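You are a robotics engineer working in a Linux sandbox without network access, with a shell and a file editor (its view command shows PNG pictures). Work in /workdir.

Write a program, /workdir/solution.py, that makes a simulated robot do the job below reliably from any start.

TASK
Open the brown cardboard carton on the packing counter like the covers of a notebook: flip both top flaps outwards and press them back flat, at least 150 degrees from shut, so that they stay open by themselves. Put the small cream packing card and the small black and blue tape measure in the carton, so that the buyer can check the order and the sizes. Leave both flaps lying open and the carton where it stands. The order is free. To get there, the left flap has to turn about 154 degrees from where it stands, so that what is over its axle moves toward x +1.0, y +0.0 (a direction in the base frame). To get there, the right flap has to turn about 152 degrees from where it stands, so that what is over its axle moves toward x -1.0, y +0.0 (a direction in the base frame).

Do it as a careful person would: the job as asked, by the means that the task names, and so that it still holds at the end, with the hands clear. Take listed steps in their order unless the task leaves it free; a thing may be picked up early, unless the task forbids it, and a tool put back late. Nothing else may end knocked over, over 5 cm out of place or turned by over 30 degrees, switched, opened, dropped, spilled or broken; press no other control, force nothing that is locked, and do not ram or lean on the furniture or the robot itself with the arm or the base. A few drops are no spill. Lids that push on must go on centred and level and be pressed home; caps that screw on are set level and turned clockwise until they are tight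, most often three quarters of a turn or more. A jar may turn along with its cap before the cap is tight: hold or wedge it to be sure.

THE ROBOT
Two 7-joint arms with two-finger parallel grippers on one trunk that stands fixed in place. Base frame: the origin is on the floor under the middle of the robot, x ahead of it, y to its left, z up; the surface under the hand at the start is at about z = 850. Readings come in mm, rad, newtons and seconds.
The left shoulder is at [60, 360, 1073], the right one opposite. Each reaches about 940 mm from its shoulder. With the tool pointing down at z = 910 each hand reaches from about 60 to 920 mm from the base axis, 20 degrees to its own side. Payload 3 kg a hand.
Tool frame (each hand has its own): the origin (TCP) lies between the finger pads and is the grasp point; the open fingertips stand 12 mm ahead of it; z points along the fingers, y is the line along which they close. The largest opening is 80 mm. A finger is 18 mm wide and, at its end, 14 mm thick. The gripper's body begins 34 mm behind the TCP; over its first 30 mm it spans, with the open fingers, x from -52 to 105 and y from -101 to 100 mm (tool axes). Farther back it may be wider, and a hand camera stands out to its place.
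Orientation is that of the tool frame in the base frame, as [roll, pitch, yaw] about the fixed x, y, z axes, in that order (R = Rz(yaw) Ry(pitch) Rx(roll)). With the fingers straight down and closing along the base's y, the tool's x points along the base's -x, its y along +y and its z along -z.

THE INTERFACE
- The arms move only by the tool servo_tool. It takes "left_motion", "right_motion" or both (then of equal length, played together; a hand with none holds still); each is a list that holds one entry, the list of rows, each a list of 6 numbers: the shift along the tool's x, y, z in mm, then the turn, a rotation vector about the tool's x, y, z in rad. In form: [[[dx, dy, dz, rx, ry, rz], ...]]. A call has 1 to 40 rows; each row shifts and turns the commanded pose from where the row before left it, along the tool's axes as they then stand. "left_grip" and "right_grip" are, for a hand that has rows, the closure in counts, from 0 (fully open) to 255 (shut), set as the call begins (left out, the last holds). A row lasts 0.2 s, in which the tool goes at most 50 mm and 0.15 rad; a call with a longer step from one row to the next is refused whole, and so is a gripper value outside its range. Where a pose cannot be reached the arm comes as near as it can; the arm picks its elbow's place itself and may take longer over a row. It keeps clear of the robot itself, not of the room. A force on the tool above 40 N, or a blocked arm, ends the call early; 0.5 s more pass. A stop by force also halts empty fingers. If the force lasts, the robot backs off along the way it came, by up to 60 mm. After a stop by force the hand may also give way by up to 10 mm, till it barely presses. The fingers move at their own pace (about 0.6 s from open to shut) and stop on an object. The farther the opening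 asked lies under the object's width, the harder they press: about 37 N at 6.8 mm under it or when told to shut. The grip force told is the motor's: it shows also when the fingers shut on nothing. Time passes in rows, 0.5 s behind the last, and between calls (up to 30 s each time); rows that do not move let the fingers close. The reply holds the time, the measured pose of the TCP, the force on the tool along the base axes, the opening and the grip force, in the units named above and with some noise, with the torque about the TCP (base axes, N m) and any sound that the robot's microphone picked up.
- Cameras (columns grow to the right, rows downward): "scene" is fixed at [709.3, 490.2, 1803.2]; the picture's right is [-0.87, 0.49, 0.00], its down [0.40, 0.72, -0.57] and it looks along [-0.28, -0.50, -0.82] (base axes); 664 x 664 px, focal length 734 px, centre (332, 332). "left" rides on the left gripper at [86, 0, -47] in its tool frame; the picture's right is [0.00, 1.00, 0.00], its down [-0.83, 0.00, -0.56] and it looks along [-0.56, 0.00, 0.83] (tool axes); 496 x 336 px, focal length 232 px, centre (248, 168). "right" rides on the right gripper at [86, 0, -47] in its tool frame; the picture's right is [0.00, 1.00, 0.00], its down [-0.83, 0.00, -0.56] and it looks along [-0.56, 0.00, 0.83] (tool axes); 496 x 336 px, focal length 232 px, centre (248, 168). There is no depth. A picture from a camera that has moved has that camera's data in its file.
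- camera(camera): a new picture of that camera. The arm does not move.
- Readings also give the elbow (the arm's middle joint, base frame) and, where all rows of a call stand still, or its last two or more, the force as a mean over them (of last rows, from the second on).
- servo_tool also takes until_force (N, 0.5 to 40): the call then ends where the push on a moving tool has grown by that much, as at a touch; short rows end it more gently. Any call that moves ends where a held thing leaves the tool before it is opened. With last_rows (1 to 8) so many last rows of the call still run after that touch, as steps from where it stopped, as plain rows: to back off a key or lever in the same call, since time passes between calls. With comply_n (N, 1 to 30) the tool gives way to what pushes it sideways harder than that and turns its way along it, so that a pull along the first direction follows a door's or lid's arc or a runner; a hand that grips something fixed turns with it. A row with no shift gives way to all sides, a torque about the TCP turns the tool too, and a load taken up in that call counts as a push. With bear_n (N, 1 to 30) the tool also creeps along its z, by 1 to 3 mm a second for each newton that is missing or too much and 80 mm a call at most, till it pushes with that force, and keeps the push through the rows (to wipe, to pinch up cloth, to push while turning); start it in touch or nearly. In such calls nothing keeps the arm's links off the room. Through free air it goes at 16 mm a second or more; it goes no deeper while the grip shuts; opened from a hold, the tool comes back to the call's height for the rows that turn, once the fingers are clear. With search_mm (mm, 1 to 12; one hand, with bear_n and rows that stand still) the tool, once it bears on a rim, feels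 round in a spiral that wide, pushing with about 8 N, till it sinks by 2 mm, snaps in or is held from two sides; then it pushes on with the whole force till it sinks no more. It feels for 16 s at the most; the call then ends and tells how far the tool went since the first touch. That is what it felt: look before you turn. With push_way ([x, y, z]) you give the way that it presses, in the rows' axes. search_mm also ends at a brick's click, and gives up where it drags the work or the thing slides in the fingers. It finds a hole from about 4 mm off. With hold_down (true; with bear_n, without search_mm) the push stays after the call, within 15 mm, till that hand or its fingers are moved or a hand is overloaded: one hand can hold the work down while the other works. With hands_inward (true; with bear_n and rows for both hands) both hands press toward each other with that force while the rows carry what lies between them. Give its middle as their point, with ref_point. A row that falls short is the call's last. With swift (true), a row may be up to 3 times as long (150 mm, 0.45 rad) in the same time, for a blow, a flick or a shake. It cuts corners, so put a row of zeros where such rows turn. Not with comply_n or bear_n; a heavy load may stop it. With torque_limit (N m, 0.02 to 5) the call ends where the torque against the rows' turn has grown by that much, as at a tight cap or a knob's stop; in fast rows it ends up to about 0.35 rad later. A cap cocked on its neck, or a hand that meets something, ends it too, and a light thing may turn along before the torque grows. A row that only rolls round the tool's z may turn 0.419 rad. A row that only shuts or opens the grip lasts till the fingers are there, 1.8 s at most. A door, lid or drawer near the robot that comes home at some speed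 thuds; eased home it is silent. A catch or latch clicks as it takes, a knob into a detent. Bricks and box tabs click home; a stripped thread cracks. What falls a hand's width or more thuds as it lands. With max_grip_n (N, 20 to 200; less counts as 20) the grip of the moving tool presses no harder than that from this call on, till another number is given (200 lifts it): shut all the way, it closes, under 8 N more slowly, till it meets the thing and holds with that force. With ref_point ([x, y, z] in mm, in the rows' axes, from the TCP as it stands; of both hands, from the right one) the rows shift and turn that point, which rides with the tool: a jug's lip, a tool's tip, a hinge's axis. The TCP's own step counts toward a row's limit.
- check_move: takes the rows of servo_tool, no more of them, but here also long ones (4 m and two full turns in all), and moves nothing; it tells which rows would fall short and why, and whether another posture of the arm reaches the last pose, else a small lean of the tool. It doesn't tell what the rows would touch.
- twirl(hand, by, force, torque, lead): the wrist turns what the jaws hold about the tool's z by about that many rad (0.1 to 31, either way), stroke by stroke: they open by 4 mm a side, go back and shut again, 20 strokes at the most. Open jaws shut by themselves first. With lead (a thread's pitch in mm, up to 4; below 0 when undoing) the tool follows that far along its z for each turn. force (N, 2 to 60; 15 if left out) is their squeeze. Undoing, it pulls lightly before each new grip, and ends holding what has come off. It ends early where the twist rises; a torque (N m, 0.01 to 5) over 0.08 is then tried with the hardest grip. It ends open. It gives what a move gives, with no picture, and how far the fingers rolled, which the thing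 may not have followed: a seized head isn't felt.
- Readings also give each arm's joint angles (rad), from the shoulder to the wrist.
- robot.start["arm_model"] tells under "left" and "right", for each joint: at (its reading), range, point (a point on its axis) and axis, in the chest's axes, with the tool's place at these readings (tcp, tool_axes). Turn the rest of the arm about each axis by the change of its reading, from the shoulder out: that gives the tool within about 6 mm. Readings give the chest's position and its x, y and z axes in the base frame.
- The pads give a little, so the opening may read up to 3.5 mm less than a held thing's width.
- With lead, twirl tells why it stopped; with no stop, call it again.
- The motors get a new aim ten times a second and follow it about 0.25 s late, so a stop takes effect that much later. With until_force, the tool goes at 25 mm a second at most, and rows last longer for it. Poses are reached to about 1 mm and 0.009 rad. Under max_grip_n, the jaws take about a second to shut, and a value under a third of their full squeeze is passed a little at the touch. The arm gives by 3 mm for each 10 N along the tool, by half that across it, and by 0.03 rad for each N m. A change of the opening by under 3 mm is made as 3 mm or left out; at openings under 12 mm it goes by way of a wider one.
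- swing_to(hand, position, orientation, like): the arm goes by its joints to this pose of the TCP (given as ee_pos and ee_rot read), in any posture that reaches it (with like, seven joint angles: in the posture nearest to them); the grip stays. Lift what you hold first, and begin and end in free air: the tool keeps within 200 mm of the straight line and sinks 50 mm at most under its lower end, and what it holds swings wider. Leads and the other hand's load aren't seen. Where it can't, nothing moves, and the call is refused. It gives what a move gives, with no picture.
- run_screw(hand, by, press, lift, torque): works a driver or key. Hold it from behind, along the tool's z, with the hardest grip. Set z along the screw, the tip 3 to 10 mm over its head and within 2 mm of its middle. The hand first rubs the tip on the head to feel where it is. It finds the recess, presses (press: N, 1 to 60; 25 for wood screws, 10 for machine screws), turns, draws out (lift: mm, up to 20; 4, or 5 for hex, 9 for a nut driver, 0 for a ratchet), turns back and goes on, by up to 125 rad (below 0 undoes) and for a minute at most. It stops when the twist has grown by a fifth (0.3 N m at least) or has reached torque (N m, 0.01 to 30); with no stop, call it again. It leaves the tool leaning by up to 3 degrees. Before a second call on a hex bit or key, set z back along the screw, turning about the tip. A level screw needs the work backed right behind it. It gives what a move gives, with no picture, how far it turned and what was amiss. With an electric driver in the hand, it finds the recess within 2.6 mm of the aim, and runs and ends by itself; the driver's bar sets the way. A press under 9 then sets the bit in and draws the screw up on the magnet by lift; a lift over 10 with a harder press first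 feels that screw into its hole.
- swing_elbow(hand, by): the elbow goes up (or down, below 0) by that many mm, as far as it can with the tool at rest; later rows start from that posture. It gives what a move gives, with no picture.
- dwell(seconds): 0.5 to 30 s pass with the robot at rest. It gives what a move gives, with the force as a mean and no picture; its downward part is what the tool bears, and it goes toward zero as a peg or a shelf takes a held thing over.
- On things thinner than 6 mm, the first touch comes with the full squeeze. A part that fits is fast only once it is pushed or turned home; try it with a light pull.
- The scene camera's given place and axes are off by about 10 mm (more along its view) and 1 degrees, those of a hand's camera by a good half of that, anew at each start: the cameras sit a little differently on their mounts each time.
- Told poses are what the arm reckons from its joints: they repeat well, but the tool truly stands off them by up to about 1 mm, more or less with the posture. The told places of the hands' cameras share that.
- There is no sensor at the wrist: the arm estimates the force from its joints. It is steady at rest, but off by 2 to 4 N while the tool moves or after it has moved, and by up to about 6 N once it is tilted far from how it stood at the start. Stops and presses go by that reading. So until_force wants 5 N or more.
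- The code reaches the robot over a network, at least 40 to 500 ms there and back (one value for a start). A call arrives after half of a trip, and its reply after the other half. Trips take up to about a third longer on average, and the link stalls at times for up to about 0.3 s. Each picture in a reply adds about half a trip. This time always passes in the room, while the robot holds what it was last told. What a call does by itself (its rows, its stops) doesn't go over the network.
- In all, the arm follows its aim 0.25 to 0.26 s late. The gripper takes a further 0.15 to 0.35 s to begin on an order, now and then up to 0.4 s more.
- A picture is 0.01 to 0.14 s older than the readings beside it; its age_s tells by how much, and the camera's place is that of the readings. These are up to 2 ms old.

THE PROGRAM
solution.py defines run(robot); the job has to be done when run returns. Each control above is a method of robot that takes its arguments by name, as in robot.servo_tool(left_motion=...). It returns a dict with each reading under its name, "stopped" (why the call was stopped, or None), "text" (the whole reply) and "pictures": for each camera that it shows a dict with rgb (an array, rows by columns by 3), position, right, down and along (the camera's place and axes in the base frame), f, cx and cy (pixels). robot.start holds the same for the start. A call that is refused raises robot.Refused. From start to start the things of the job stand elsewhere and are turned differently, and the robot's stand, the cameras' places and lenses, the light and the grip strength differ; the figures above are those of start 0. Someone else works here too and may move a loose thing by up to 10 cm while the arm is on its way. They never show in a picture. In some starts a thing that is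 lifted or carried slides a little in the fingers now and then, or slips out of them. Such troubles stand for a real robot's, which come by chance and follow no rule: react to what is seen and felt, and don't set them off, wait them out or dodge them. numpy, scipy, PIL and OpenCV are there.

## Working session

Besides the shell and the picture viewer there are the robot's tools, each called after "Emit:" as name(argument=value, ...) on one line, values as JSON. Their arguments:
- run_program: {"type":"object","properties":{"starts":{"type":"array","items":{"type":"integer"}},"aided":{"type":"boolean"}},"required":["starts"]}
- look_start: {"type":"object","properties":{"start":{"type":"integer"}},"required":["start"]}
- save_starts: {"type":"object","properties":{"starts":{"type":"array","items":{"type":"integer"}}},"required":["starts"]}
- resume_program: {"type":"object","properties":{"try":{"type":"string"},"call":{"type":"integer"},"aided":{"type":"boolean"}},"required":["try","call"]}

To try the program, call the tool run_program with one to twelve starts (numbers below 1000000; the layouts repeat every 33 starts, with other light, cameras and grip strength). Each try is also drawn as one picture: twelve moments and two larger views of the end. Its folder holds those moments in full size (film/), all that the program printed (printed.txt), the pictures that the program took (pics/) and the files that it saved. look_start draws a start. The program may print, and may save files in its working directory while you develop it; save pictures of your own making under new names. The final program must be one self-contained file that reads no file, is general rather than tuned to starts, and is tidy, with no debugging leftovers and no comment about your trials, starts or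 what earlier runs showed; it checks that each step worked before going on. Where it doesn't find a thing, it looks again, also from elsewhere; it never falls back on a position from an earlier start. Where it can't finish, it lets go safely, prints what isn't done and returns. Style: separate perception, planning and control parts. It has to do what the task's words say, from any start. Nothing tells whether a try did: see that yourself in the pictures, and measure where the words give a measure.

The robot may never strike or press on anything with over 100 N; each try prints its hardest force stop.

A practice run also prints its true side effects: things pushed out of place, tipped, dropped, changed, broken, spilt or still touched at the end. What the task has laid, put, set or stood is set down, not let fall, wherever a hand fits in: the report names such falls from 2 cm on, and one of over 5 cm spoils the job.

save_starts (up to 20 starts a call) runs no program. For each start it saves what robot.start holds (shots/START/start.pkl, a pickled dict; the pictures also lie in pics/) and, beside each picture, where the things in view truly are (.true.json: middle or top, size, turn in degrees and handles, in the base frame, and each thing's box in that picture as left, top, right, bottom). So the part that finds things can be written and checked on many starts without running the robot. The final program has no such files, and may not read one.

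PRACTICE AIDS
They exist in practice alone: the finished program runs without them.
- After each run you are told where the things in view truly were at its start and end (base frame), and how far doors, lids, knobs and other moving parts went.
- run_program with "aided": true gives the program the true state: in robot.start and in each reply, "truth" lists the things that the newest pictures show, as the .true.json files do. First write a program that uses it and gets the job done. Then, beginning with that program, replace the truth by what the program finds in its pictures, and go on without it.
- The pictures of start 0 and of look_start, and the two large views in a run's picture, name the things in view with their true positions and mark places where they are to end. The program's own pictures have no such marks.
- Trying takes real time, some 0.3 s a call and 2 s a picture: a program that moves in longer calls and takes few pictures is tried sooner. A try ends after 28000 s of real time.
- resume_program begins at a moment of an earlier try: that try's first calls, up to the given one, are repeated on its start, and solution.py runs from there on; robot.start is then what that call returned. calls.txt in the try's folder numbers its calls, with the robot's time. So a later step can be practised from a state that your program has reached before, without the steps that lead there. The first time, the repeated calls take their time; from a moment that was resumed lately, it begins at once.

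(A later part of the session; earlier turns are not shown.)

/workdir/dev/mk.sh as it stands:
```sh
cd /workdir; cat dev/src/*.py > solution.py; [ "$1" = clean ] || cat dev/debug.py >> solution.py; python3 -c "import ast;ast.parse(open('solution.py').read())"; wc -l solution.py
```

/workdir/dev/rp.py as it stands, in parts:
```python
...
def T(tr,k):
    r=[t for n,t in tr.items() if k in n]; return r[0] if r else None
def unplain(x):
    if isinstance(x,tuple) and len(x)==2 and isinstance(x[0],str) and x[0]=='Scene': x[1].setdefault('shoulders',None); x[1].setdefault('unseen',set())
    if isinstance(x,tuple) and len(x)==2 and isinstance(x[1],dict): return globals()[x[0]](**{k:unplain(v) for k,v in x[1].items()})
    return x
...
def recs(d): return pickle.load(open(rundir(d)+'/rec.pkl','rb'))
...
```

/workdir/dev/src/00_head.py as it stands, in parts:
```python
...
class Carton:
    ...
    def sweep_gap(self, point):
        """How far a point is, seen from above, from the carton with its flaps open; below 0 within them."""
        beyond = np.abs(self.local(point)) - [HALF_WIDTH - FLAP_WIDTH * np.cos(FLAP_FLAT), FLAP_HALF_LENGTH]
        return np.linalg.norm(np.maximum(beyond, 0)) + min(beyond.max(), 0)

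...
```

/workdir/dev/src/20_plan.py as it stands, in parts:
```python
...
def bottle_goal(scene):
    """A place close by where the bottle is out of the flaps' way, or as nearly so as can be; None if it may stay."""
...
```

Emit:
run_program(starts=[219,222], aided=true)

```text
start 219: the program ran to its end; ended at 256 s after 132 calls; force stops 0; side effects: none; picture: runs/066_start219/film.png
truly, at the start (base frame, mm): left flap middle [621.0, 96.0, 952.0], turned to 10.8 degrees (shut 0.0, open 170.0); right flap middle [503.0, 60.0, 954.0], turned to 12.9 degrees (shut 0.0, open 170.0); packing card middle [410.0, -320.0, 850.0], turned -90.0 degrees; unsealed red-marked Brivenn t-shirt carton middle [562.0, 78.0, 895.0], turned -163.0 degrees; tape measure middle [440.0, 401.0, 883.0], turned -117.0 degrees; lid middle [800.0, 200.0, 1060.0], turned -90.0 degrees; bagged t-shirt middle [561.0, 75.0, 917.0]; bagged t-shirt middle [561.0, 78.0, 892.0]; bagged t-shirt middle [561.0, 81.0, 867.0]; water bottle middle [800.0, 200.0, 956.0], turned -90.0 degrees; rubber stamp middle [580.0, -230.0, 889.0], turned -90.0 degrees
truly, at the end (base frame, mm): left flap middle [727.0, 129.0, 951.0], turned to 169.4 degrees (shut 0.0, open 170.0); right flap middle [392.0, 26.0, 955.0], turned to 165.6 degrees (shut 0.0, open 170.0); packing card middle [605.0, -82.0, 889.0], turned 17.0 degrees; unsealed red-marked Brivenn t-shirt carton middle [559.0, 77.0, 895.0], turned -163.0 degrees; tape measure middle [511.0, 232.0, 887.0], turned -163.0 degrees; rubber stamp middle [580.0, -230.0, 889.0], turned -90.0 degrees; lid middle [800.0, 200.0, 1060.0], turned -90.0 degrees
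truly, parts that move: left flap turns from 0 (shut) to 170 (open) degrees: 10.8 at the start, 10.8 to 169.4 on the way, 169.4 at the end; right flap turns from 0 (shut) to 170 (open) degrees: 12.9 at the start, -0 to 165.6 on the way, 165.6 at the end; cash box key turns from 0 (shut) to 90 (open) degrees: 0 at the start, 0 to 0 on the way, 0 at the end; cash box lid turns from 0 (shut) to 105 (open) degrees: -0 at the start, -0 to -0 on the way, -0 at the end; top packing counter drawer slides from 0 (shut) to 488 (open) mm: 0 at the start, 0 to 0 on the way, 0 at the end
Done.

start 222: the program ran to its end; ended at 320 s after 138 calls; force stops 0; side effects: none; picture: runs/066_start222/film.png
truly, at the start (base frame, mm): left flap middle [696.0, 40.0, 952.0], turned to 10.8 degrees (shut 0.0, open 170.0); right flap middle [573.0, 56.0, 954.0], turned to 12.9 degrees (shut 0.0, open 170.0); packing card middle [460.0, -320.0, 850.0], turned -90.0 degrees; unsealed red-marked Brivenn t-shirt carton middle [635.0, 48.0, 895.0], turned 173.0 degrees; tape measure middle [429.0, 394.0, 883.0], turned 21.0 degrees; rubber stamp middle [630.0, -230.0, 889.0], turned -90.0 degrees; lid middle [850.0, 200.0, 1060.0], turned -90.0 degrees; bagged t-shirt middle [633.0, 46.0, 917.0]; bagged t-shirt middle [634.0, 49.0, 892.0]; water bottle middle [850.0, 200.0, 956.0], turned -90.0 degrees; ink pad middle [810.0, -220.0, 858.0], turned -90.0 degrees; cash box key middle [706.0, -459.0, 886.0], turned to 0.0 degrees (shut 0.0, open 90.0); tumbler middle [850.0, 320.0, 896.0], turned -90.0 degrees
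truly, at the end (base frame, mm): left flap middle [804.0, 27.0, 951.0], turned to 170.0 degrees (shut 0.0, open 170.0); right flap middle [457.0, 71.0, 956.0], turned to 164.9 degrees (shut 0.0, open 170.0); packing card middle [577.0, -111.0, 888.0], turned -7.0 degrees; unsealed red-marked Brivenn t-shirt carton middle [630.0, 49.0, 895.0], turned 173.0 degrees; tape measure middle [651.0, 211.0, 887.0], turned -7.0 degrees; lid middle [856.0, 245.0, 1060.0], turned -90.0 degrees; rubber stamp middle [630.0, -230.0, 889.0], turned -90.0 degrees
truly, parts that move: left flap turns from 0 (shut) to 170 (open) degrees: 10.8 at the start, 10.8 to 170 on the way, 170 at the end; right flap turns from 0 (shut) to 170 (open) degrees: 12.9 at the start, -0 to 164.9 on the way, 164.9 at the end; cash box key turns from 0 (shut) to 90 (open) degrees: 0 at the start, 0 to 0 on the way, 0 at the end; cash box lid turns from 0 (shut) to 105 (open) degrees: -0 at the start, -0 to -0 on the way, -0 at the end; top packing counter drawer slides from 0 (shut) to 488 (open) mm: 0 at the start, 0 to 0 on the way, 0 at the end
Done.
```

```bash
cd /workdir; grep -E 'find_bottle|^shift' runs/066_start222/log.txt | head -8; cat > dev/t55.py <<'EOF'
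exec(open('/workdir/dev/rp.py').read())
seen=set()
for d in sorted(glob.glob('../runs/05[158]_start*')+glob.glob('../runs/06[026]_*'),reverse=True):
    n=int(d.split('start')[1]); log=open(d+'/log.txt').read()
    if 'shift_bottle' not in log: continue
    R=recs(d); b=[r for r in R if r['fn']=='find_bottle']; sc=[unplain(r['args'][0]) for r in b if r['args'][0][1]['bottle_goal']][0]
    t0,t1=T(b[0]['truth'],'water bottle'),T(R[-1]['truth'],'water bottle')
    first=unplain(b[0]['res'])
    print(n%33,n,'gap0 %.0f goalgap %.1f planned %.1f'%(sc.carton.sweep_gap(first.middle)-32,sc.carton.sweep_gap(sc.bottle_goal.middle)-32,np.linalg.norm(sc.bottle_goal.middle-first.middle)),t0 and 'true %.1f'%np.hypot(*(np.array(t1['centre'])-t0['centre'])[:2]), t0 and (first.middle-t0['centre'])[:2])
EOF
python3 dev/t55.py | sort -n
```

```text
    [1] find_bottle 12 [849.2 200.6] true ([850.0, 200.0, 956.0], 0) 0.2s
shift_bottle
    [4] find_bottle 1 [850.2 199.8] true ([850.0, 200.0, 956.0], 0) 0.0s
    [5] find_bottle 1 [848.6 199.5] true ([850.0, 200.0, 956.0], 0) 0.0s
    [6] find_bottle 1 [856.6 244.2] true ([856.0, 245.0, 956.0], 0) 0.0s
    [10] find_bottle 2 [854.9 243.5] true ([856.0, 245.0, 956.0], 0) 0.1s
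    [15] find_bottle 2 [854.1 244. ] true ([856.0, 245.0, 956.0], 0) 0.1s
    [20] find_bottle 2 [854.1 244.2] true ([856.0, 245.0, 956.0], 0) 0.0s
3 3 gap0 -14 goalgap 9.3 planned 23.6 true 22.1 [-1.   0.5]
7 7 gap0 -37 goalgap 6.7 planned 44.0 true 43.7 [0.3 0.6]
10 10 gap0 -39 goalgap 4.9 planned 44.0 true 47.0 [-1.6  0.4]
13 112 gap0 -16 goalgap 10.1 planned 26.5 true 28.0 [-0.6 -0.1]
13 211 gap0 -18 goalgap 11.5 planned 29.5 true 31.1 [-2.2 -1.5]
13 211 gap0 -18 goalgap 11.6 planned 29.5 true 26.1 [-2.1 -1.4]
18 117 gap0 -28 goalgap 9.9 planned 38.2 true 42.0 [0.1 0.2]
22 121 gap0 -44 goalgap -0.2 planned 44.0 true 45.5 [0.1 0.3]
22 154 gap0 -43 goalgap 0.7 planned 44.0 true 45.2 [-0.8  0.1]
24 123 gap0 -37 goalgap 7.4 planned 44.0 true 41.6 [-2.3  0.2]
24 222 gap0 -37 goalgap 7.3 planned 44.0 true 45.4 [-0.8  0.6]
27 159 gap0 -45 goalgap -2.1 planned 44.0 true 46.2 [-1.7 -0.8]
28 160 gap0 -22 goalgap 10.2 planned 32.4 true 31.9 [-0.5  1.1]
28 160 gap0 -22 goalgap 10.4 planned 32.4 true 31.1 [-0.8  0.9]
30 162 gap0 -5 goalgap 10.1 planned 14.9 true 12.8 [-1.5 -0.2]
```

```bash
cd /workdir; sh dev/mk.sh clean; awk 'length>120' solution.py | wc -l; cp solution.py dev/old/solution_067.py
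```

```text
1981 solution.py
0
```

Emit:
run_program(starts=[224,225,226,227,228,229,230,231,232,233,236,238], aided=false)

```text
start 224: the program ran to its end; ended at 202 s after 117 calls; force stops 0; side effects: none; picture: runs/067_start224/film.png
truly, at the start (base frame, mm): left flap middle [532.0, 100.0, 952.0], turned to 10.8 degrees (shut 0.0, open 170.0); right flap middle [408.0, 100.0, 954.0], turned to 12.9 degrees (shut 0.0, open 170.0); packing card middle [360.0, -320.0, 850.0], turned -90.0 degrees; unsealed red-marked Brivenn t-shirt carton middle [470.0, 100.0, 895.0], turned -180.0 degrees; tape measure middle [424.0, 371.0, 883.0], turned 163.0 degrees; lid middle [750.0, 200.0, 1060.0], turned -90.0 degrees; bagged t-shirt middle [468.0, 98.0, 917.0]; rubber stamp middle [530.0, -230.0, 889.0], turned -90.0 degrees; water bottle middle [750.0, 200.0, 956.0], turned -90.0 degrees; bagged t-shirt middle [469.0, 101.0, 892.0]; tape dispenser middle [760.0, -20.0, 886.0], turned -90.0 degrees; iron plug middle [835.0, 540.0, 1050.0], turned -90.0 degrees; ink pad middle [710.0, -220.0, 858.0], turned -90.0 degrees; tumbler middle [750.0, 320.0, 896.0], turned -90.0 degrees
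truly, at the end (base frame, mm): left flap middle [642.0, 100.0, 951.0], turned to 169.4 degrees (shut 0.0, open 170.0); right flap middle [292.0, 100.0, 955.0], turned to 165.9 degrees (shut 0.0, open 170.0); packing card middle [432.0, -65.0, 889.0], turned 0.0 degrees; unsealed red-marked Brivenn t-shirt carton middle [466.0, 100.0, 895.0], turned 180.0 degrees; tape measure middle [466.0, 262.0, 887.0], turned 0.0 degrees; rubber stamp middle [530.0, -230.0, 889.0], turned -90.0 degrees
truly, parts that move: left flap turns from 0 (shut) to 170 (open) degrees: 10.8 at the start, 10.8 to 169.4 on the way, 169.4 at the end; right flap turns from 0 (shut) to 170 (open) degrees: 12.9 at the start, -0 to 165.9 on the way, 165.9 at the end; cash box key turns from 0 (shut) to 90 (open) degrees: 0 at the start, 0 to 0 on the way, 0 at the end; cash box lid turns from 0 (shut) to 105 (open) degrees: -0 at the start, -0 to -0 on the way, -0 at the end; iron heat dial turns from 0 (shut) to 270 (open) degrees: 0 at the start, 0 to 0 on the way, 0 at the end; top packing counter drawer slides from 0 (shut) to 488 (open) mm: 0 at the start, 0 to 0 on the way, 0 at the end
Done.

start 225: the program ran to its end; ended at 246 s after 135 calls; force stops 0; side effects: none; picture: runs/067_start225/film.png
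truly, at the start (base frame, mm): left flap middle [715.0, -52.0, 952.0], turned to 10.8 degrees (shut 0.0, open 170.0); right flap middle [592.0, -34.0, 954.0], turned to 12.9 degrees (shut 0.0, open 170.0); packing card middle [460.0, -420.0, 850.0], turned -90.0 degrees; unsealed red-marked Brivenn t-shirt carton middle [654.0, -43.0, 895.0], turned 172.0 degrees; tape measure middle [563.0, 256.0, 883.0], turned -66.0 degrees; lid middle [850.0, 100.0, 1060.0], turned -90.0 degrees; bagged t-shirt middle [652.0, -45.0, 917.0]; rubber stamp middle [630.0, -330.0, 889.0], turned -90.0 degrees; bagged t-shirt middle [653.0, -42.0, 892.0]; bagged t-shirt middle [655.0, -40.0, 867.0]; water bottle middle [850.0, 100.0, 956.0], turned -90.0 degrees
truly, at the end (base frame, mm): left flap middle [823.0, -72.0, 951.0], turned to 170.0 degrees (shut 0.0, open 170.0); right flap middle [479.0, -13.0, 955.0], turned to 165.4 degrees (shut 0.0, open 170.0); packing card middle [631.0, -206.0, 888.0], turned -10.0 degrees; unsealed red-marked Brivenn t-shirt carton middle [651.0, -42.0, 895.0], turned 170.0 degrees; tape measure middle [676.0, 118.0, 887.0], turned 170.0 degrees; lid middle [854.0, 145.0, 1060.0], turned -90.0 degrees; rubber stamp middle [630.0, -330.0, 889.0], turned -90.0 degrees
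truly, parts that move: left flap turns from 0 (shut) to 170 (open) degrees: 10.8 at the start, 10.8 to 170 on the way, 170 at the end; right flap turns from 0 (shut) to 170 (open) degrees: 12.9 at the start, -0 to 165.4 on the way, 165.4 at the end; cash box key turns from 0 (shut) to 90 (open) degrees: 0 at the start, 0 to 0 on the way, 0 at the end; cash box lid turns from 0 (shut) to 105 (open) degrees: -0 at the start, -0 to -0 on the way, -0 at the end; top packing counter drawer slides from 0 (shut) to 488 (open) mm: 0 at the start, 0 to 0 on the way, 0 at the end
Done.

start 226: the program ran to its end; ended at 311 s after 140 calls; force stops 0; side effects: none; picture: runs/067_start226/film.png
truly, at the start (base frame, mm): left flap middle [630.0, 235.0, 952.0], turned to 10.8 degrees (shut 0.0, open 170.0); right flap middle [535.0, 155.0, 954.0], turned to 12.9 degrees (shut 0.0, open 170.0); packing card middle [460.0, -270.0, 850.0], turned -90.0 degrees; unsealed red-marked Brivenn t-shirt carton middle [583.0, 195.0, 895.0], turned -140.0 degrees; tape measure middle [453.0, 482.0, 883.0], turned -164.0 degrees; rubber stamp middle [630.0, -180.0, 889.0], turned -90.0 degrees; bagged t-shirt middle [583.0, 192.0, 917.0]; bagged t-shirt middle [582.0, 195.0, 892.0]; bagged t-shirt middle [581.0, 198.0, 867.0]
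truly, at the end (base frame, mm): left flap middle [717.0, 307.0, 953.0], turned to 168.2 degrees (shut 0.0, open 170.0); right flap middle [448.0, 83.0, 955.0], turned to 165.7 degrees (shut 0.0, open 170.0); packing card middle [486.0, 310.0, 890.0], turned 41.0 degrees; unsealed red-marked Brivenn t-shirt carton middle [582.0, 195.0, 895.0], turned -140.0 degrees; tape measure middle [685.0, 71.0, 887.0], turned -139.0 degrees; rubber stamp middle [630.0, -180.0, 889.0], turned -90.0 degrees
truly, parts that move: left flap turns from 0 (shut) to 170 (open) degrees: 10.8 at the start, 10.8 to 168.2 on the way, 168.2 at the end; right flap turns from 0 (shut) to 170 (open) degrees: 12.9 at the start, 1.5 to 165.7 on the way, 165.7 at the end; cash box key turns from 0 (shut) to 90 (open) degrees: 0 at the start, 0 to 0 on the way, 0 at the end; cash box lid turns from 0 (shut) to 105 (open) degrees: -0 at the start, -0 to -0 on the way, -0 at the end; top packing counter drawer slides from 0 (shut) to 488 (open) mm: 0 at the start, 0 to 0 on the way, 0 at the end
Done.

start 227: the program ran to its end; ended at 251 s after 119 calls; force stops 0; side effects: none; picture: runs/067_start227/film.png
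truly, at the start (base frame, mm): left flap middle [510.0, 8.0, 952.0], turned to 10.8 degrees (shut 0.0, open 170.0); right flap middle [387.0, 22.0, 954.0], turned to 12.9 degrees (shut 0.0, open 170.0); packing card middle [360.0, -370.0, 850.0], turned -90.0 degrees; unsealed red-marked Brivenn t-shirt carton middle [449.0, 15.0, 895.0], turned 173.0 degrees; tape measure middle [650.0, 269.0, 883.0], turned 29.0 degrees; lid middle [750.0, 150.0, 1060.0], turned -90.0 degrees; water bottle middle [750.0, 150.0, 956.0], turned -90.0 degrees; rubber stamp middle [530.0, -280.0, 889.0], turned -90.0 degrees; tumbler middle [750.0, 270.0, 896.0], turned -90.0 degrees; iron plug middle [835.0, 490.0, 1050.0], turned -90.0 degrees; ink pad middle [710.0, -270.0, 858.0], turned -90.0 degrees; pen pot middle [760.0, 410.0, 899.0], turned -90.0 degrees; cash box lid middle [691.0, -510.0, 913.0], turned to -0.0 degrees (shut 0.0, open 105.0); cash box key middle [606.0, -509.0, 886.0], turned to 0.0 degrees (shut 0.0, open 90.0); bagged t-shirt middle [447.0, 13.0, 917.0]; bagged t-shirt middle [448.0, 16.0, 892.0]
truly, at the end (base frame, mm): left flap middle [619.0, -6.0, 951.0], turned to 169.5 degrees (shut 0.0, open 170.0); right flap middle [272.0, 37.0, 955.0], turned to 165.3 degrees (shut 0.0, open 170.0); packing card middle [402.0, -133.0, 892.0], turned -8.0 degrees; unsealed red-marked Brivenn t-shirt carton middle [445.0, 16.0, 895.0], turned 173.0 degrees; tape measure middle [464.0, 179.0, 887.0], turned 174.0 degrees
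truly, parts that move: left flap turns from 0 (shut) to 170 (open) degrees: 10.8 at the start, 10.8 to 169.5 on the way, 169.5 at the end; right flap turns from 0 (shut) to 170 (open) degrees: 12.9 at the start, 0.1 to 165.3 on the way, 165.3 at the end; cash box lid turns from 0 (shut) to 105 (open) degrees: -0 at the start, -0 to -0 on the way, -0 at the end; cash box key turns from 0 (shut) to 90 (open) degrees: 0 at the start, 0 to 0 on the way, 0 at the end; top packing counter drawer slides from 0 (shut) to 488 (open) mm: 0 at the start, 0 to 0 on the way, 0 at the end
Done.

start 228: the program ran to its end; ended at 282 s after 135 calls; force stops 0; side effects: none; picture: runs/067_start228/film.png
truly, at the start (base frame, mm): left flap middle [691.0, -130.0, 952.0], turned to 10.8 degrees (shut 0.0, open 170.0); right flap middle [568.0, -114.0, 954.0], turned to 12.9 degrees (shut 0.0, open 170.0); packing card middle [510.0, -470.0, 850.0], turned -90.0 degrees; unsealed red-marked Brivenn t-shirt carton middle [630.0, -122.0, 895.0], turned 172.0 degrees; tape measure middle [635.0, 201.0, 883.0], turned -99.0 degrees; rubber stamp middle [680.0, -380.0, 889.0], turned -90.0 degrees; bagged t-shirt middle [628.0, -124.0, 917.0]; bagged t-shirt middle [629.0, -121.0, 892.0]; cash box key middle [756.0, -609.0, 886.0], turned to 0.0 degrees (shut 0.0, open 90.0)
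truly, at the end (base frame, mm): left flap middle [800.0, -147.0, 951.0], turned to 169.4 degrees (shut 0.0, open 170.0); right flap middle [454.0, -97.0, 955.0], turned to 165.6 degrees (shut 0.0, open 170.0); packing card middle [613.0, -286.0, 888.0], turned -8.0 degrees; unsealed red-marked Brivenn t-shirt carton middle [627.0, -122.0, 895.0], turned 172.0 degrees; tape measure middle [649.0, 39.0, 887.0], turned 172.0 degrees; rubber stamp middle [680.0, -380.0, 889.0], turned -90.0 degrees
truly, parts that move: left flap turns from 0 (shut) to 170 (open) degrees: 10.8 at the start, 10.8 to 169.4 on the way, 169.4 at the end; right flap turns from 0 (shut) to 170 (open) degrees: 12.9 at the start, 0 to 165.6 on the way, 165.6 at the end; cash box key turns from 0 (shut) to 90 (open) degrees: 0 at the start, 0 to 0 on the way, 0 at the end; top packing counter drawer slides from 0 (shut) to 488 (open) mm: 0 at the start, 0 to 0 on the way, 0 at the end; cash box lid turns from 0 (shut) to 105 (open) degrees: -0 at the start, -0 to -0 on the way, -0 at the end
Done.

start 229: the program ran to its end; ended at 250 s after 155 calls; force stops 0; side effects: none; picture: runs/067_start229/film.png
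truly, at the start (base frame, mm): left flap middle [539.0, 109.0, 952.0], turned to 10.8 degrees (shut 0.0, open 170.0); right flap middle [457.0, 202.0, 954.0], turned to 12.9 degrees (shut 0.0, open 170.0); packing card middle [410.0, -270.0, 850.0], turned -90.0 degrees; unsealed red-marked Brivenn t-shirt carton middle [498.0, 155.0, 895.0], turned 131.0 degrees; tape measure middle [475.0, 489.0, 883.0], turned -156.0 degrees; bagged t-shirt middle [495.0, 155.0, 917.0]; bagged t-shirt middle [498.0, 156.0, 892.0]; rubber stamp middle [580.0, -180.0, 889.0], turned -90.0 degrees; bagged t-shirt middle [501.0, 157.0, 867.0]; lid middle [800.0, 250.0, 1060.0], turned -90.0 degrees; ink pad middle [760.0, -170.0, 858.0], turned -90.0 degrees
truly, at the end (base frame, mm): left flap middle [612.0, 22.0, 953.0], turned to 167.6 degrees (shut 0.0, open 170.0); right flap middle [385.0, 287.0, 955.0], turned to 165.3 degrees (shut 0.0, open 170.0); packing card middle [368.0, 51.0, 889.0], turned -49.0 degrees; unsealed red-marked Brivenn t-shirt carton middle [498.0, 155.0, 895.0], turned 131.0 degrees; tape measure middle [621.0, 261.0, 887.0], turned 131.0 degrees
truly, parts that move: left flap turns from 0 (shut) to 170 (open) degrees: 10.8 at the start, 10.8 to 167.6 on the way, 167.6 at the end; right flap turns from 0 (shut) to 170 (open) degrees: 12.9 at the start, 0.2 to 165.3 on the way, 165.3 at the end; cash box key turns from 0 (shut) to 90 (open) degrees: 0 at the start, 0 to 0 on the way, 0 at the end; cash box lid turns from 0 (shut) to 105 (open) degrees: -0 at the start, -0 to -0 on the way, -0 at the end; top packing counter drawer slides from 0 (shut) to 488 (open) mm: 0 at the start, 0 to 0 on the way, 0 at the end
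Done.

start 230: the program ran to its end; ended at 301 s after 147 calls; force stops 0; side effects: none; picture: runs/067_start230/film.png
truly, at the start (base frame, mm): left flap middle [532.0, 50.0, 952.0], turned to 10.8 degrees (shut 0.0, open 170.0); right flap middle [408.0, 50.0, 954.0], turned to 12.9 degrees (shut 0.0, open 170.0); packing card middle [360.0, -370.0, 850.0], turned -90.0 degrees; unsealed red-marked Brivenn t-shirt carton middle [470.0, 50.0, 895.0], turned -180.0 degrees; tape measure middle [455.0, 297.0, 883.0], turned -12.0 degrees; lid middle [750.0, 150.0, 1060.0], turned -90.0 degrees; bagged t-shirt middle [468.0, 48.0, 917.0]; rubber stamp middle [530.0, -280.0, 889.0], turned -90.0 degrees; bagged t-shirt middle [469.0, 51.0, 892.0]; water bottle middle [750.0, 150.0, 956.0], turned -90.0 degrees; bagged t-shirt middle [470.0, 53.0, 867.0]; tumbler middle [750.0, 270.0, 896.0], turned -90.0 degrees; ink pad middle [710.0, -270.0, 858.0], turned -90.0 degrees; pen pot middle [760.0, 410.0, 899.0], turned -90.0 degrees; tape dispenser middle [760.0, -70.0, 886.0], turned -90.0 degrees; iron cord middle [774.0, 524.0, 901.0]
truly, at the end (base frame, mm): left flap middle [641.0, 51.0, 952.0], turned to 168.8 degrees (shut 0.0, open 170.0); right flap middle [291.0, 51.0, 955.0], turned to 165.5 degrees (shut 0.0, open 170.0); packing card middle [471.0, -102.0, 892.0], turned -1.0 degrees; unsealed red-marked Brivenn t-shirt carton middle [466.0, 51.0, 895.0], turned -180.0 degrees; tape measure middle [465.0, 213.0, 887.0], turned 180.0 degrees; rubber stamp middle [530.0, -280.0, 889.0], turned -90.0 degrees
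truly, parts that move: left flap turns from 0 (shut) to 170 (open) degrees: 10.8 at the start, 10.3 to 168.8 on the way, 168.8 at the end; right flap turns from 0 (shut) to 170 (open) degrees: 12.9 at the start, -0 to 165.5 on the way, 165.5 at the end; cash box key turns from 0 (shut) to 90 (open) degrees: 0 at the start, 0 to 0 on the way, 0 at the end; cash box lid turns from 0 (shut) to 105 (open) degrees: -0 at the start, -0 to -0 on the way, -0 at the end; iron heat dial turns from 0 (shut) to 270 (open) degrees: 0 at the start, 0 to 0 on the way, 0 at the end; top packing counter drawer slides from 0 (shut) to 488 (open) mm: 0 at the start, 0 to 0 on the way, 0 at the end
put the tape measure in: the tape is not where it was
put the tape measure in: it has slipped out of the fingers
Done.

start 231: the program ran to its end; ended at 223 s after 117 calls; force stops 0; side effects: none; picture: runs/067_start231/film.png
truly, at the start (base frame, mm): left flap middle [582.0, 100.0, 952.0], turned to 10.8 degrees (shut 0.0, open 170.0); right flap middle [458.0, 100.0, 954.0], turned to 12.9 degrees (shut 0.0, open 170.0); packing card middle [410.0, -320.0, 850.0], turned -90.0 degrees; unsealed red-marked Brivenn t-shirt carton middle [520.0, 100.0, 895.0], turned -180.0 degrees; tape measure middle [413.0, 384.0, 883.0], turned -16.0 degrees; bagged t-shirt middle [518.0, 98.0, 917.0]; lid middle [800.0, 200.0, 1060.0], turned -90.0 degrees; bagged t-shirt middle [519.0, 101.0, 892.0]; rubber stamp middle [580.0, -230.0, 889.0], turned -90.0 degrees; iron plug middle [885.0, 540.0, 1050.0], turned -90.0 degrees; bagged t-shirt middle [520.0, 103.0, 867.0]; ink pad middle [760.0, -220.0, 858.0], turned -90.0 degrees
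truly, at the end (base frame, mm): left flap middle [692.0, 100.0, 951.0], turned to 170.0 degrees (shut 0.0, open 170.0); right flap middle [342.0, 100.0, 955.0], turned to 165.8 degrees (shut 0.0, open 170.0); packing card middle [483.0, -65.0, 889.0], turned 0.0 degrees; unsealed red-marked Brivenn t-shirt carton middle [517.0, 100.0, 895.0], turned 180.0 degrees; tape measure middle [518.0, 262.0, 887.0], turned 0.0 degrees; rubber stamp middle [580.0, -230.0, 889.0], turned -90.0 degrees
truly, parts that move: left flap turns from 0 (shut) to 170 (open) degrees: 10.8 at the start, 10.8 to 170 on the way, 170 at the end; right flap turns from 0 (shut) to 170 (open) degrees: 12.9 at the start, -0 to 165.8 on the way, 165.8 at the end; cash box key turns from 0 (shut) to 90 (open) degrees: 0 at the start, 0 to 0 on the way, 0 at the end; cash box lid turns from 0 (shut) to 105 (open) degrees: -0 at the start, -0 to -0 on the way, -0 at the end; top packing counter drawer slides from 0 (shut) to 488 (open) mm: 0 at the start, 0 to 0 on the way, 0 at the end
Done.

start 232: the program ran to its end; ended at 259 s after 138 calls; force stops 0; side effects: none; picture: runs/067_start232/film.png
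truly, at the start (base frame, mm): left flap middle [599.0, 110.0, 952.0], turned to 10.8 degrees (shut 0.0, open 170.0); right flap middle [475.0, 102.0, 954.0], turned to 12.9 degrees (shut 0.0, open 170.0); packing card middle [410.0, -320.0, 850.0], turned -90.0 degrees; unsealed red-marked Brivenn t-shirt carton middle [537.0, 106.0, 895.0], turned -176.0 degrees; tape measure middle [332.0, 260.0, 883.0], turned 47.0 degrees; lid middle [800.0, 200.0, 1060.0], turned -90.0 degrees; iron plug middle [885.0, 540.0, 1050.0], turned -90.0 degrees; pen pot middle [810.0, 460.0, 899.0], turned -90.0 degrees; water bottle middle [800.0, 200.0, 956.0], turned -90.0 degrees; tumbler middle [800.0, 320.0, 896.0], turned -90.0 degrees; bagged t-shirt middle [535.0, 104.0, 917.0]; bagged t-shirt middle [536.0, 107.0, 892.0]; iron cord middle [824.0, 574.0, 901.0]; rubber stamp middle [580.0, -230.0, 889.0], turned -90.0 degrees
truly, at the end (base frame, mm): left flap middle [711.0, 115.0, 952.0], turned to 168.3 degrees (shut 0.0, open 170.0); right flap middle [362.0, 98.0, 955.0], turned to 166.0 degrees (shut 0.0, open 170.0); packing card middle [512.0, -60.0, 888.0], turned 3.0 degrees; unsealed red-marked Brivenn t-shirt carton middle [536.0, 107.0, 895.0], turned -177.0 degrees; tape measure middle [527.0, 271.0, 887.0], turned 4.0 degrees; rubber stamp middle [580.0, -230.0, 889.0], turned -90.0 degrees
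truly, parts that move: left flap turns from 0 (shut) to 170 (open) degrees: 10.8 at the start, 10.8 to 168.3 on the way, 168.3 at the end; right flap turns from 0 (shut) to 170 (open) degrees: 12.9 at the start, -0 to 166 on the way, 166 at the end; cash box key turns from 0 (shut) to 90 (open) degrees: 0 at the start, 0 to 0 on the way, 0 at the end; cash box lid turns from 0 (shut) to 105 (open) degrees: -0 at the start, -0 to -0 on the way, -0 at the end; iron heat dial turns from 0 (shut) to 270 (open) degrees: 0 at the start, 0 to 0 on the way, 0 at the end; top packing counter drawer slides from 0 (shut) to 488 (open) mm: 0 at the start, 0 to 0 on the way, 0 at the end
Done.

start 233: the program ran to its end; ended at 326 s after 170 calls; force stops 0; side effects: none; picture: runs/067_start233/film.png
truly, at the start (base frame, mm): left flap middle [582.0, 50.0, 952.0], turned to 10.8 degrees (shut 0.0, open 170.0); right flap middle [458.0, 50.0, 954.0], turned to 12.9 degrees (shut 0.0, open 170.0); packing card middle [410.0, -370.0, 850.0], turned -90.0 degrees; unsealed red-marked Brivenn t-shirt carton middle [520.0, 50.0, 895.0], turned -180.0 degrees; tape measure middle [469.0, 274.0, 883.0], turned 171.0 degrees; lid middle [800.0, 150.0, 1060.0], turned -90.0 degrees; bagged t-shirt middle [518.0, 48.0, 917.0]; bagged t-shirt middle [519.0, 51.0, 892.0]; rubber stamp middle [580.0, -280.0, 889.0], turned -90.0 degrees
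truly, at the end (base frame, mm): left flap middle [694.0, 50.0, 951.0], turned to 170.0 degrees (shut 0.0, open 170.0); right flap middle [344.0, 50.0, 955.0], turned to 165.4 degrees (shut 0.0, open 170.0); packing card middle [525.0, -115.0, 889.0], turned 0.0 degrees; unsealed red-marked Brivenn t-shirt carton middle [519.0, 50.0, 895.0], turned -180.0 degrees; tape measure middle [519.0, 212.0, 887.0], turned 0.0 degrees; rubber stamp middle [580.0, -280.0, 889.0], turned -90.0 degrees
truly, parts that move: left flap turns from 0 (shut) to 170 (open) degrees: 10.8 at the start, 10.2 to 170 on the way, 170 at the end; right flap turns from 0 (shut) to 170 (open) degrees: 12.9 at the start, -0 to 165.4 on the way, 165.4 at the end; cash box key turns from 0 (shut) to 90 (open) degrees: 0 at the start, 0 to 0 on the way, 0 at the end; cash box lid turns from 0 (shut) to 105 (open) degrees: -0 at the start, -0 to -0 on the way, -0 at the end; top packing counter drawer slides from 0 (shut) to 488 (open) mm: 0 at the start, 0 to 0 on the way, 0 at the end
put the tape measure in: the tape is not where it was
put the tape measure in: it has slipped out of the fingers
Done.

start 236: the program ran to its end; ended at 248 s after 159 calls; force stops 0; side effects: none; picture: runs/067_start236/film.png
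truly, at the start (base frame, mm): left flap middle [632.0, 68.0, 952.0], turned to 10.8 degrees (shut 0.0, open 170.0); right flap middle [532.0, -6.0, 954.0], turned to 12.9 degrees (shut 0.0, open 170.0); packing card middle [460.0, -370.0, 850.0], turned -90.0 degrees; unsealed red-marked Brivenn t-shirt carton middle [582.0, 31.0, 895.0], turned -144.0 degrees; tape measure middle [638.0, 382.0, 883.0], turned 116.0 degrees; bagged t-shirt middle [582.0, 28.0, 917.0]; rubber stamp middle [630.0, -280.0, 889.0], turned -90.0 degrees; lid middle [850.0, 150.0, 1060.0], turned -90.0 degrees; bagged t-shirt middle [581.0, 31.0, 892.0]; iron plug middle [935.0, 490.0, 1050.0], turned -90.0 degrees; ink pad middle [810.0, -270.0, 858.0], turned -90.0 degrees; water bottle middle [850.0, 150.0, 956.0], turned -90.0 degrees
truly, at the end (base frame, mm): left flap middle [721.0, 132.0, 951.0], turned to 170.0 degrees (shut 0.0, open 170.0); right flap middle [439.0, -75.0, 954.0], turned to 166.5 degrees (shut 0.0, open 170.0); packing card middle [664.0, -94.0, 890.0], turned -144.0 degrees; unsealed red-marked Brivenn t-shirt carton middle [580.0, 29.0, 895.0], turned -144.0 degrees; tape measure middle [484.0, 160.0, 887.0], turned 36.0 degrees; rubber stamp middle [630.0, -280.0, 889.0], turned -90.0 degrees
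truly, parts that move: left flap turns from 0 (shut) to 170 (open) degrees: 10.8 at the start, 10.8 to 170 on the way, 170 at the end; right flap turns from 0 (shut) to 170 (open) degrees: 12.9 at the start, 0 to 166.5 on the way, 166.5 at the end; cash box key turns from 0 (shut) to 90 (open) degrees: 0 at the start, 0 to 0 on the way, 0 at the end; cash box lid turns from 0 (shut) to 105 (open) degrees: -0 at the start, -0 to -0 on the way, -0 at the end; top packing counter drawer slides from 0 (shut) to 488 (open) mm: 0 at the start, 0 to 0 on the way, 0 at the end; iron heat dial turns from 0 (shut) to 270 (open) degrees: 0 at the start, 0 to 0 on the way, 0 at the end
put the card in: the card is not where it was
Done.

start 238: the program ran to its end; ended at 346 s after 184 calls; force stops 0; side effects: none; picture: runs/067_start238/film.png
truly, at the start (base frame, mm): left flap middle [648.0, 66.0, 952.0], turned to 10.8 degrees (shut 0.0, open 170.0); right flap middle [531.0, 108.0, 954.0], turned to 12.9 degrees (shut 0.0, open 170.0); packing card middle [460.0, -370.0, 850.0], turned -90.0 degrees; unsealed red-marked Brivenn t-shirt carton middle [590.0, 87.0, 895.0], turned 161.0 degrees; tape measure middle [541.0, 390.0, 883.0], turned -151.0 degrees; lid middle [850.0, 150.0, 1060.0], turned -90.0 degrees; rubber stamp middle [630.0, -280.0, 889.0], turned -90.0 degrees; bagged t-shirt middle [588.0, 86.0, 917.0]; bagged t-shirt middle [589.0, 88.0, 892.0]; ink pad middle [810.0, -270.0, 858.0], turned -90.0 degrees; water bottle middle [850.0, 150.0, 956.0], turned -90.0 degrees; bagged t-shirt middle [591.0, 90.0, 867.0]; tape dispenser middle [860.0, -70.0, 886.0], turned -90.0 degrees; tumbler middle [850.0, 270.0, 896.0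], turned -90.0 degrees; pen pot middle [860.0, 410.0, 899.0], turned -90.0 degrees
truly, at the end (base frame, mm): left flap middle [753.0, 29.0, 951.0], turned to 170.0 degrees (shut 0.0, open 170.0); right flap middle [423.0, 146.0, 955.0], turned to 165.8 degrees (shut 0.0, open 170.0); packing card middle [501.0, -58.0, 889.0], turned -19.0 degrees; unsealed red-marked Brivenn t-shirt carton middle [588.0, 88.0, 895.0], turned 160.0 degrees; tape measure middle [642.0, 240.0, 887.0], turned -19.0 degrees; rubber stamp middle [630.0, -280.0, 889.0], turned -90.0 degrees
truly, parts that move: left flap turns from 0 (shut) to 170 (open) degrees: 10.8 at the start, 10.8 to 170 on the way, 170 at the end; right flap turns from 0 (shut) to 170 (open) degrees: 12.9 at the start, 0.6 to 165.8 on the way, 165.8 at the end; cash box key turns from 0 (shut) to 90 (open) degrees: 0 at the start, 0 to 0 on the way, 0 at the end; cash box lid turns from 0 (shut) to 105 (open) degrees: -0 at the start, -0 to -0 on the way, -0 at the end; iron heat dial turns from 0 (shut) to 270 (open) degrees: 0 at the start, 0 to 0 on the way, 0 at the end; top packing counter drawer slides from 0 (shut) to 488 (open) mm: 0 at the start, 0 to 0 on the way, 0 at the end
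put the card in: the card is not where it was
put the card in: the card did not come to the edge
Done.
```

```bash
cd /workdir; ls; cmp solution.py dev/old/solution_067.py && echo same; wc -l solution.py; ls -d */ | head -50
```

```text
dev
pics
runs
shots
solution.py
start0
same
1981 solution.py
dev/
pics/
runs/
shots/
start0/
```

```bash
cd /workdir; ls runs | tail -15; ls runs/$(ls runs | tail -1) | head -30
```

```text
065_start219
066_start219
066_start222
067_start224
067_start225
067_start226
067_start227
067_start228
067_start229
067_start230
067_start231
067_start232
067_start233
067_start236
067_start238
calls.txt
film
film.png
pics
printed.txt
solution.py
```

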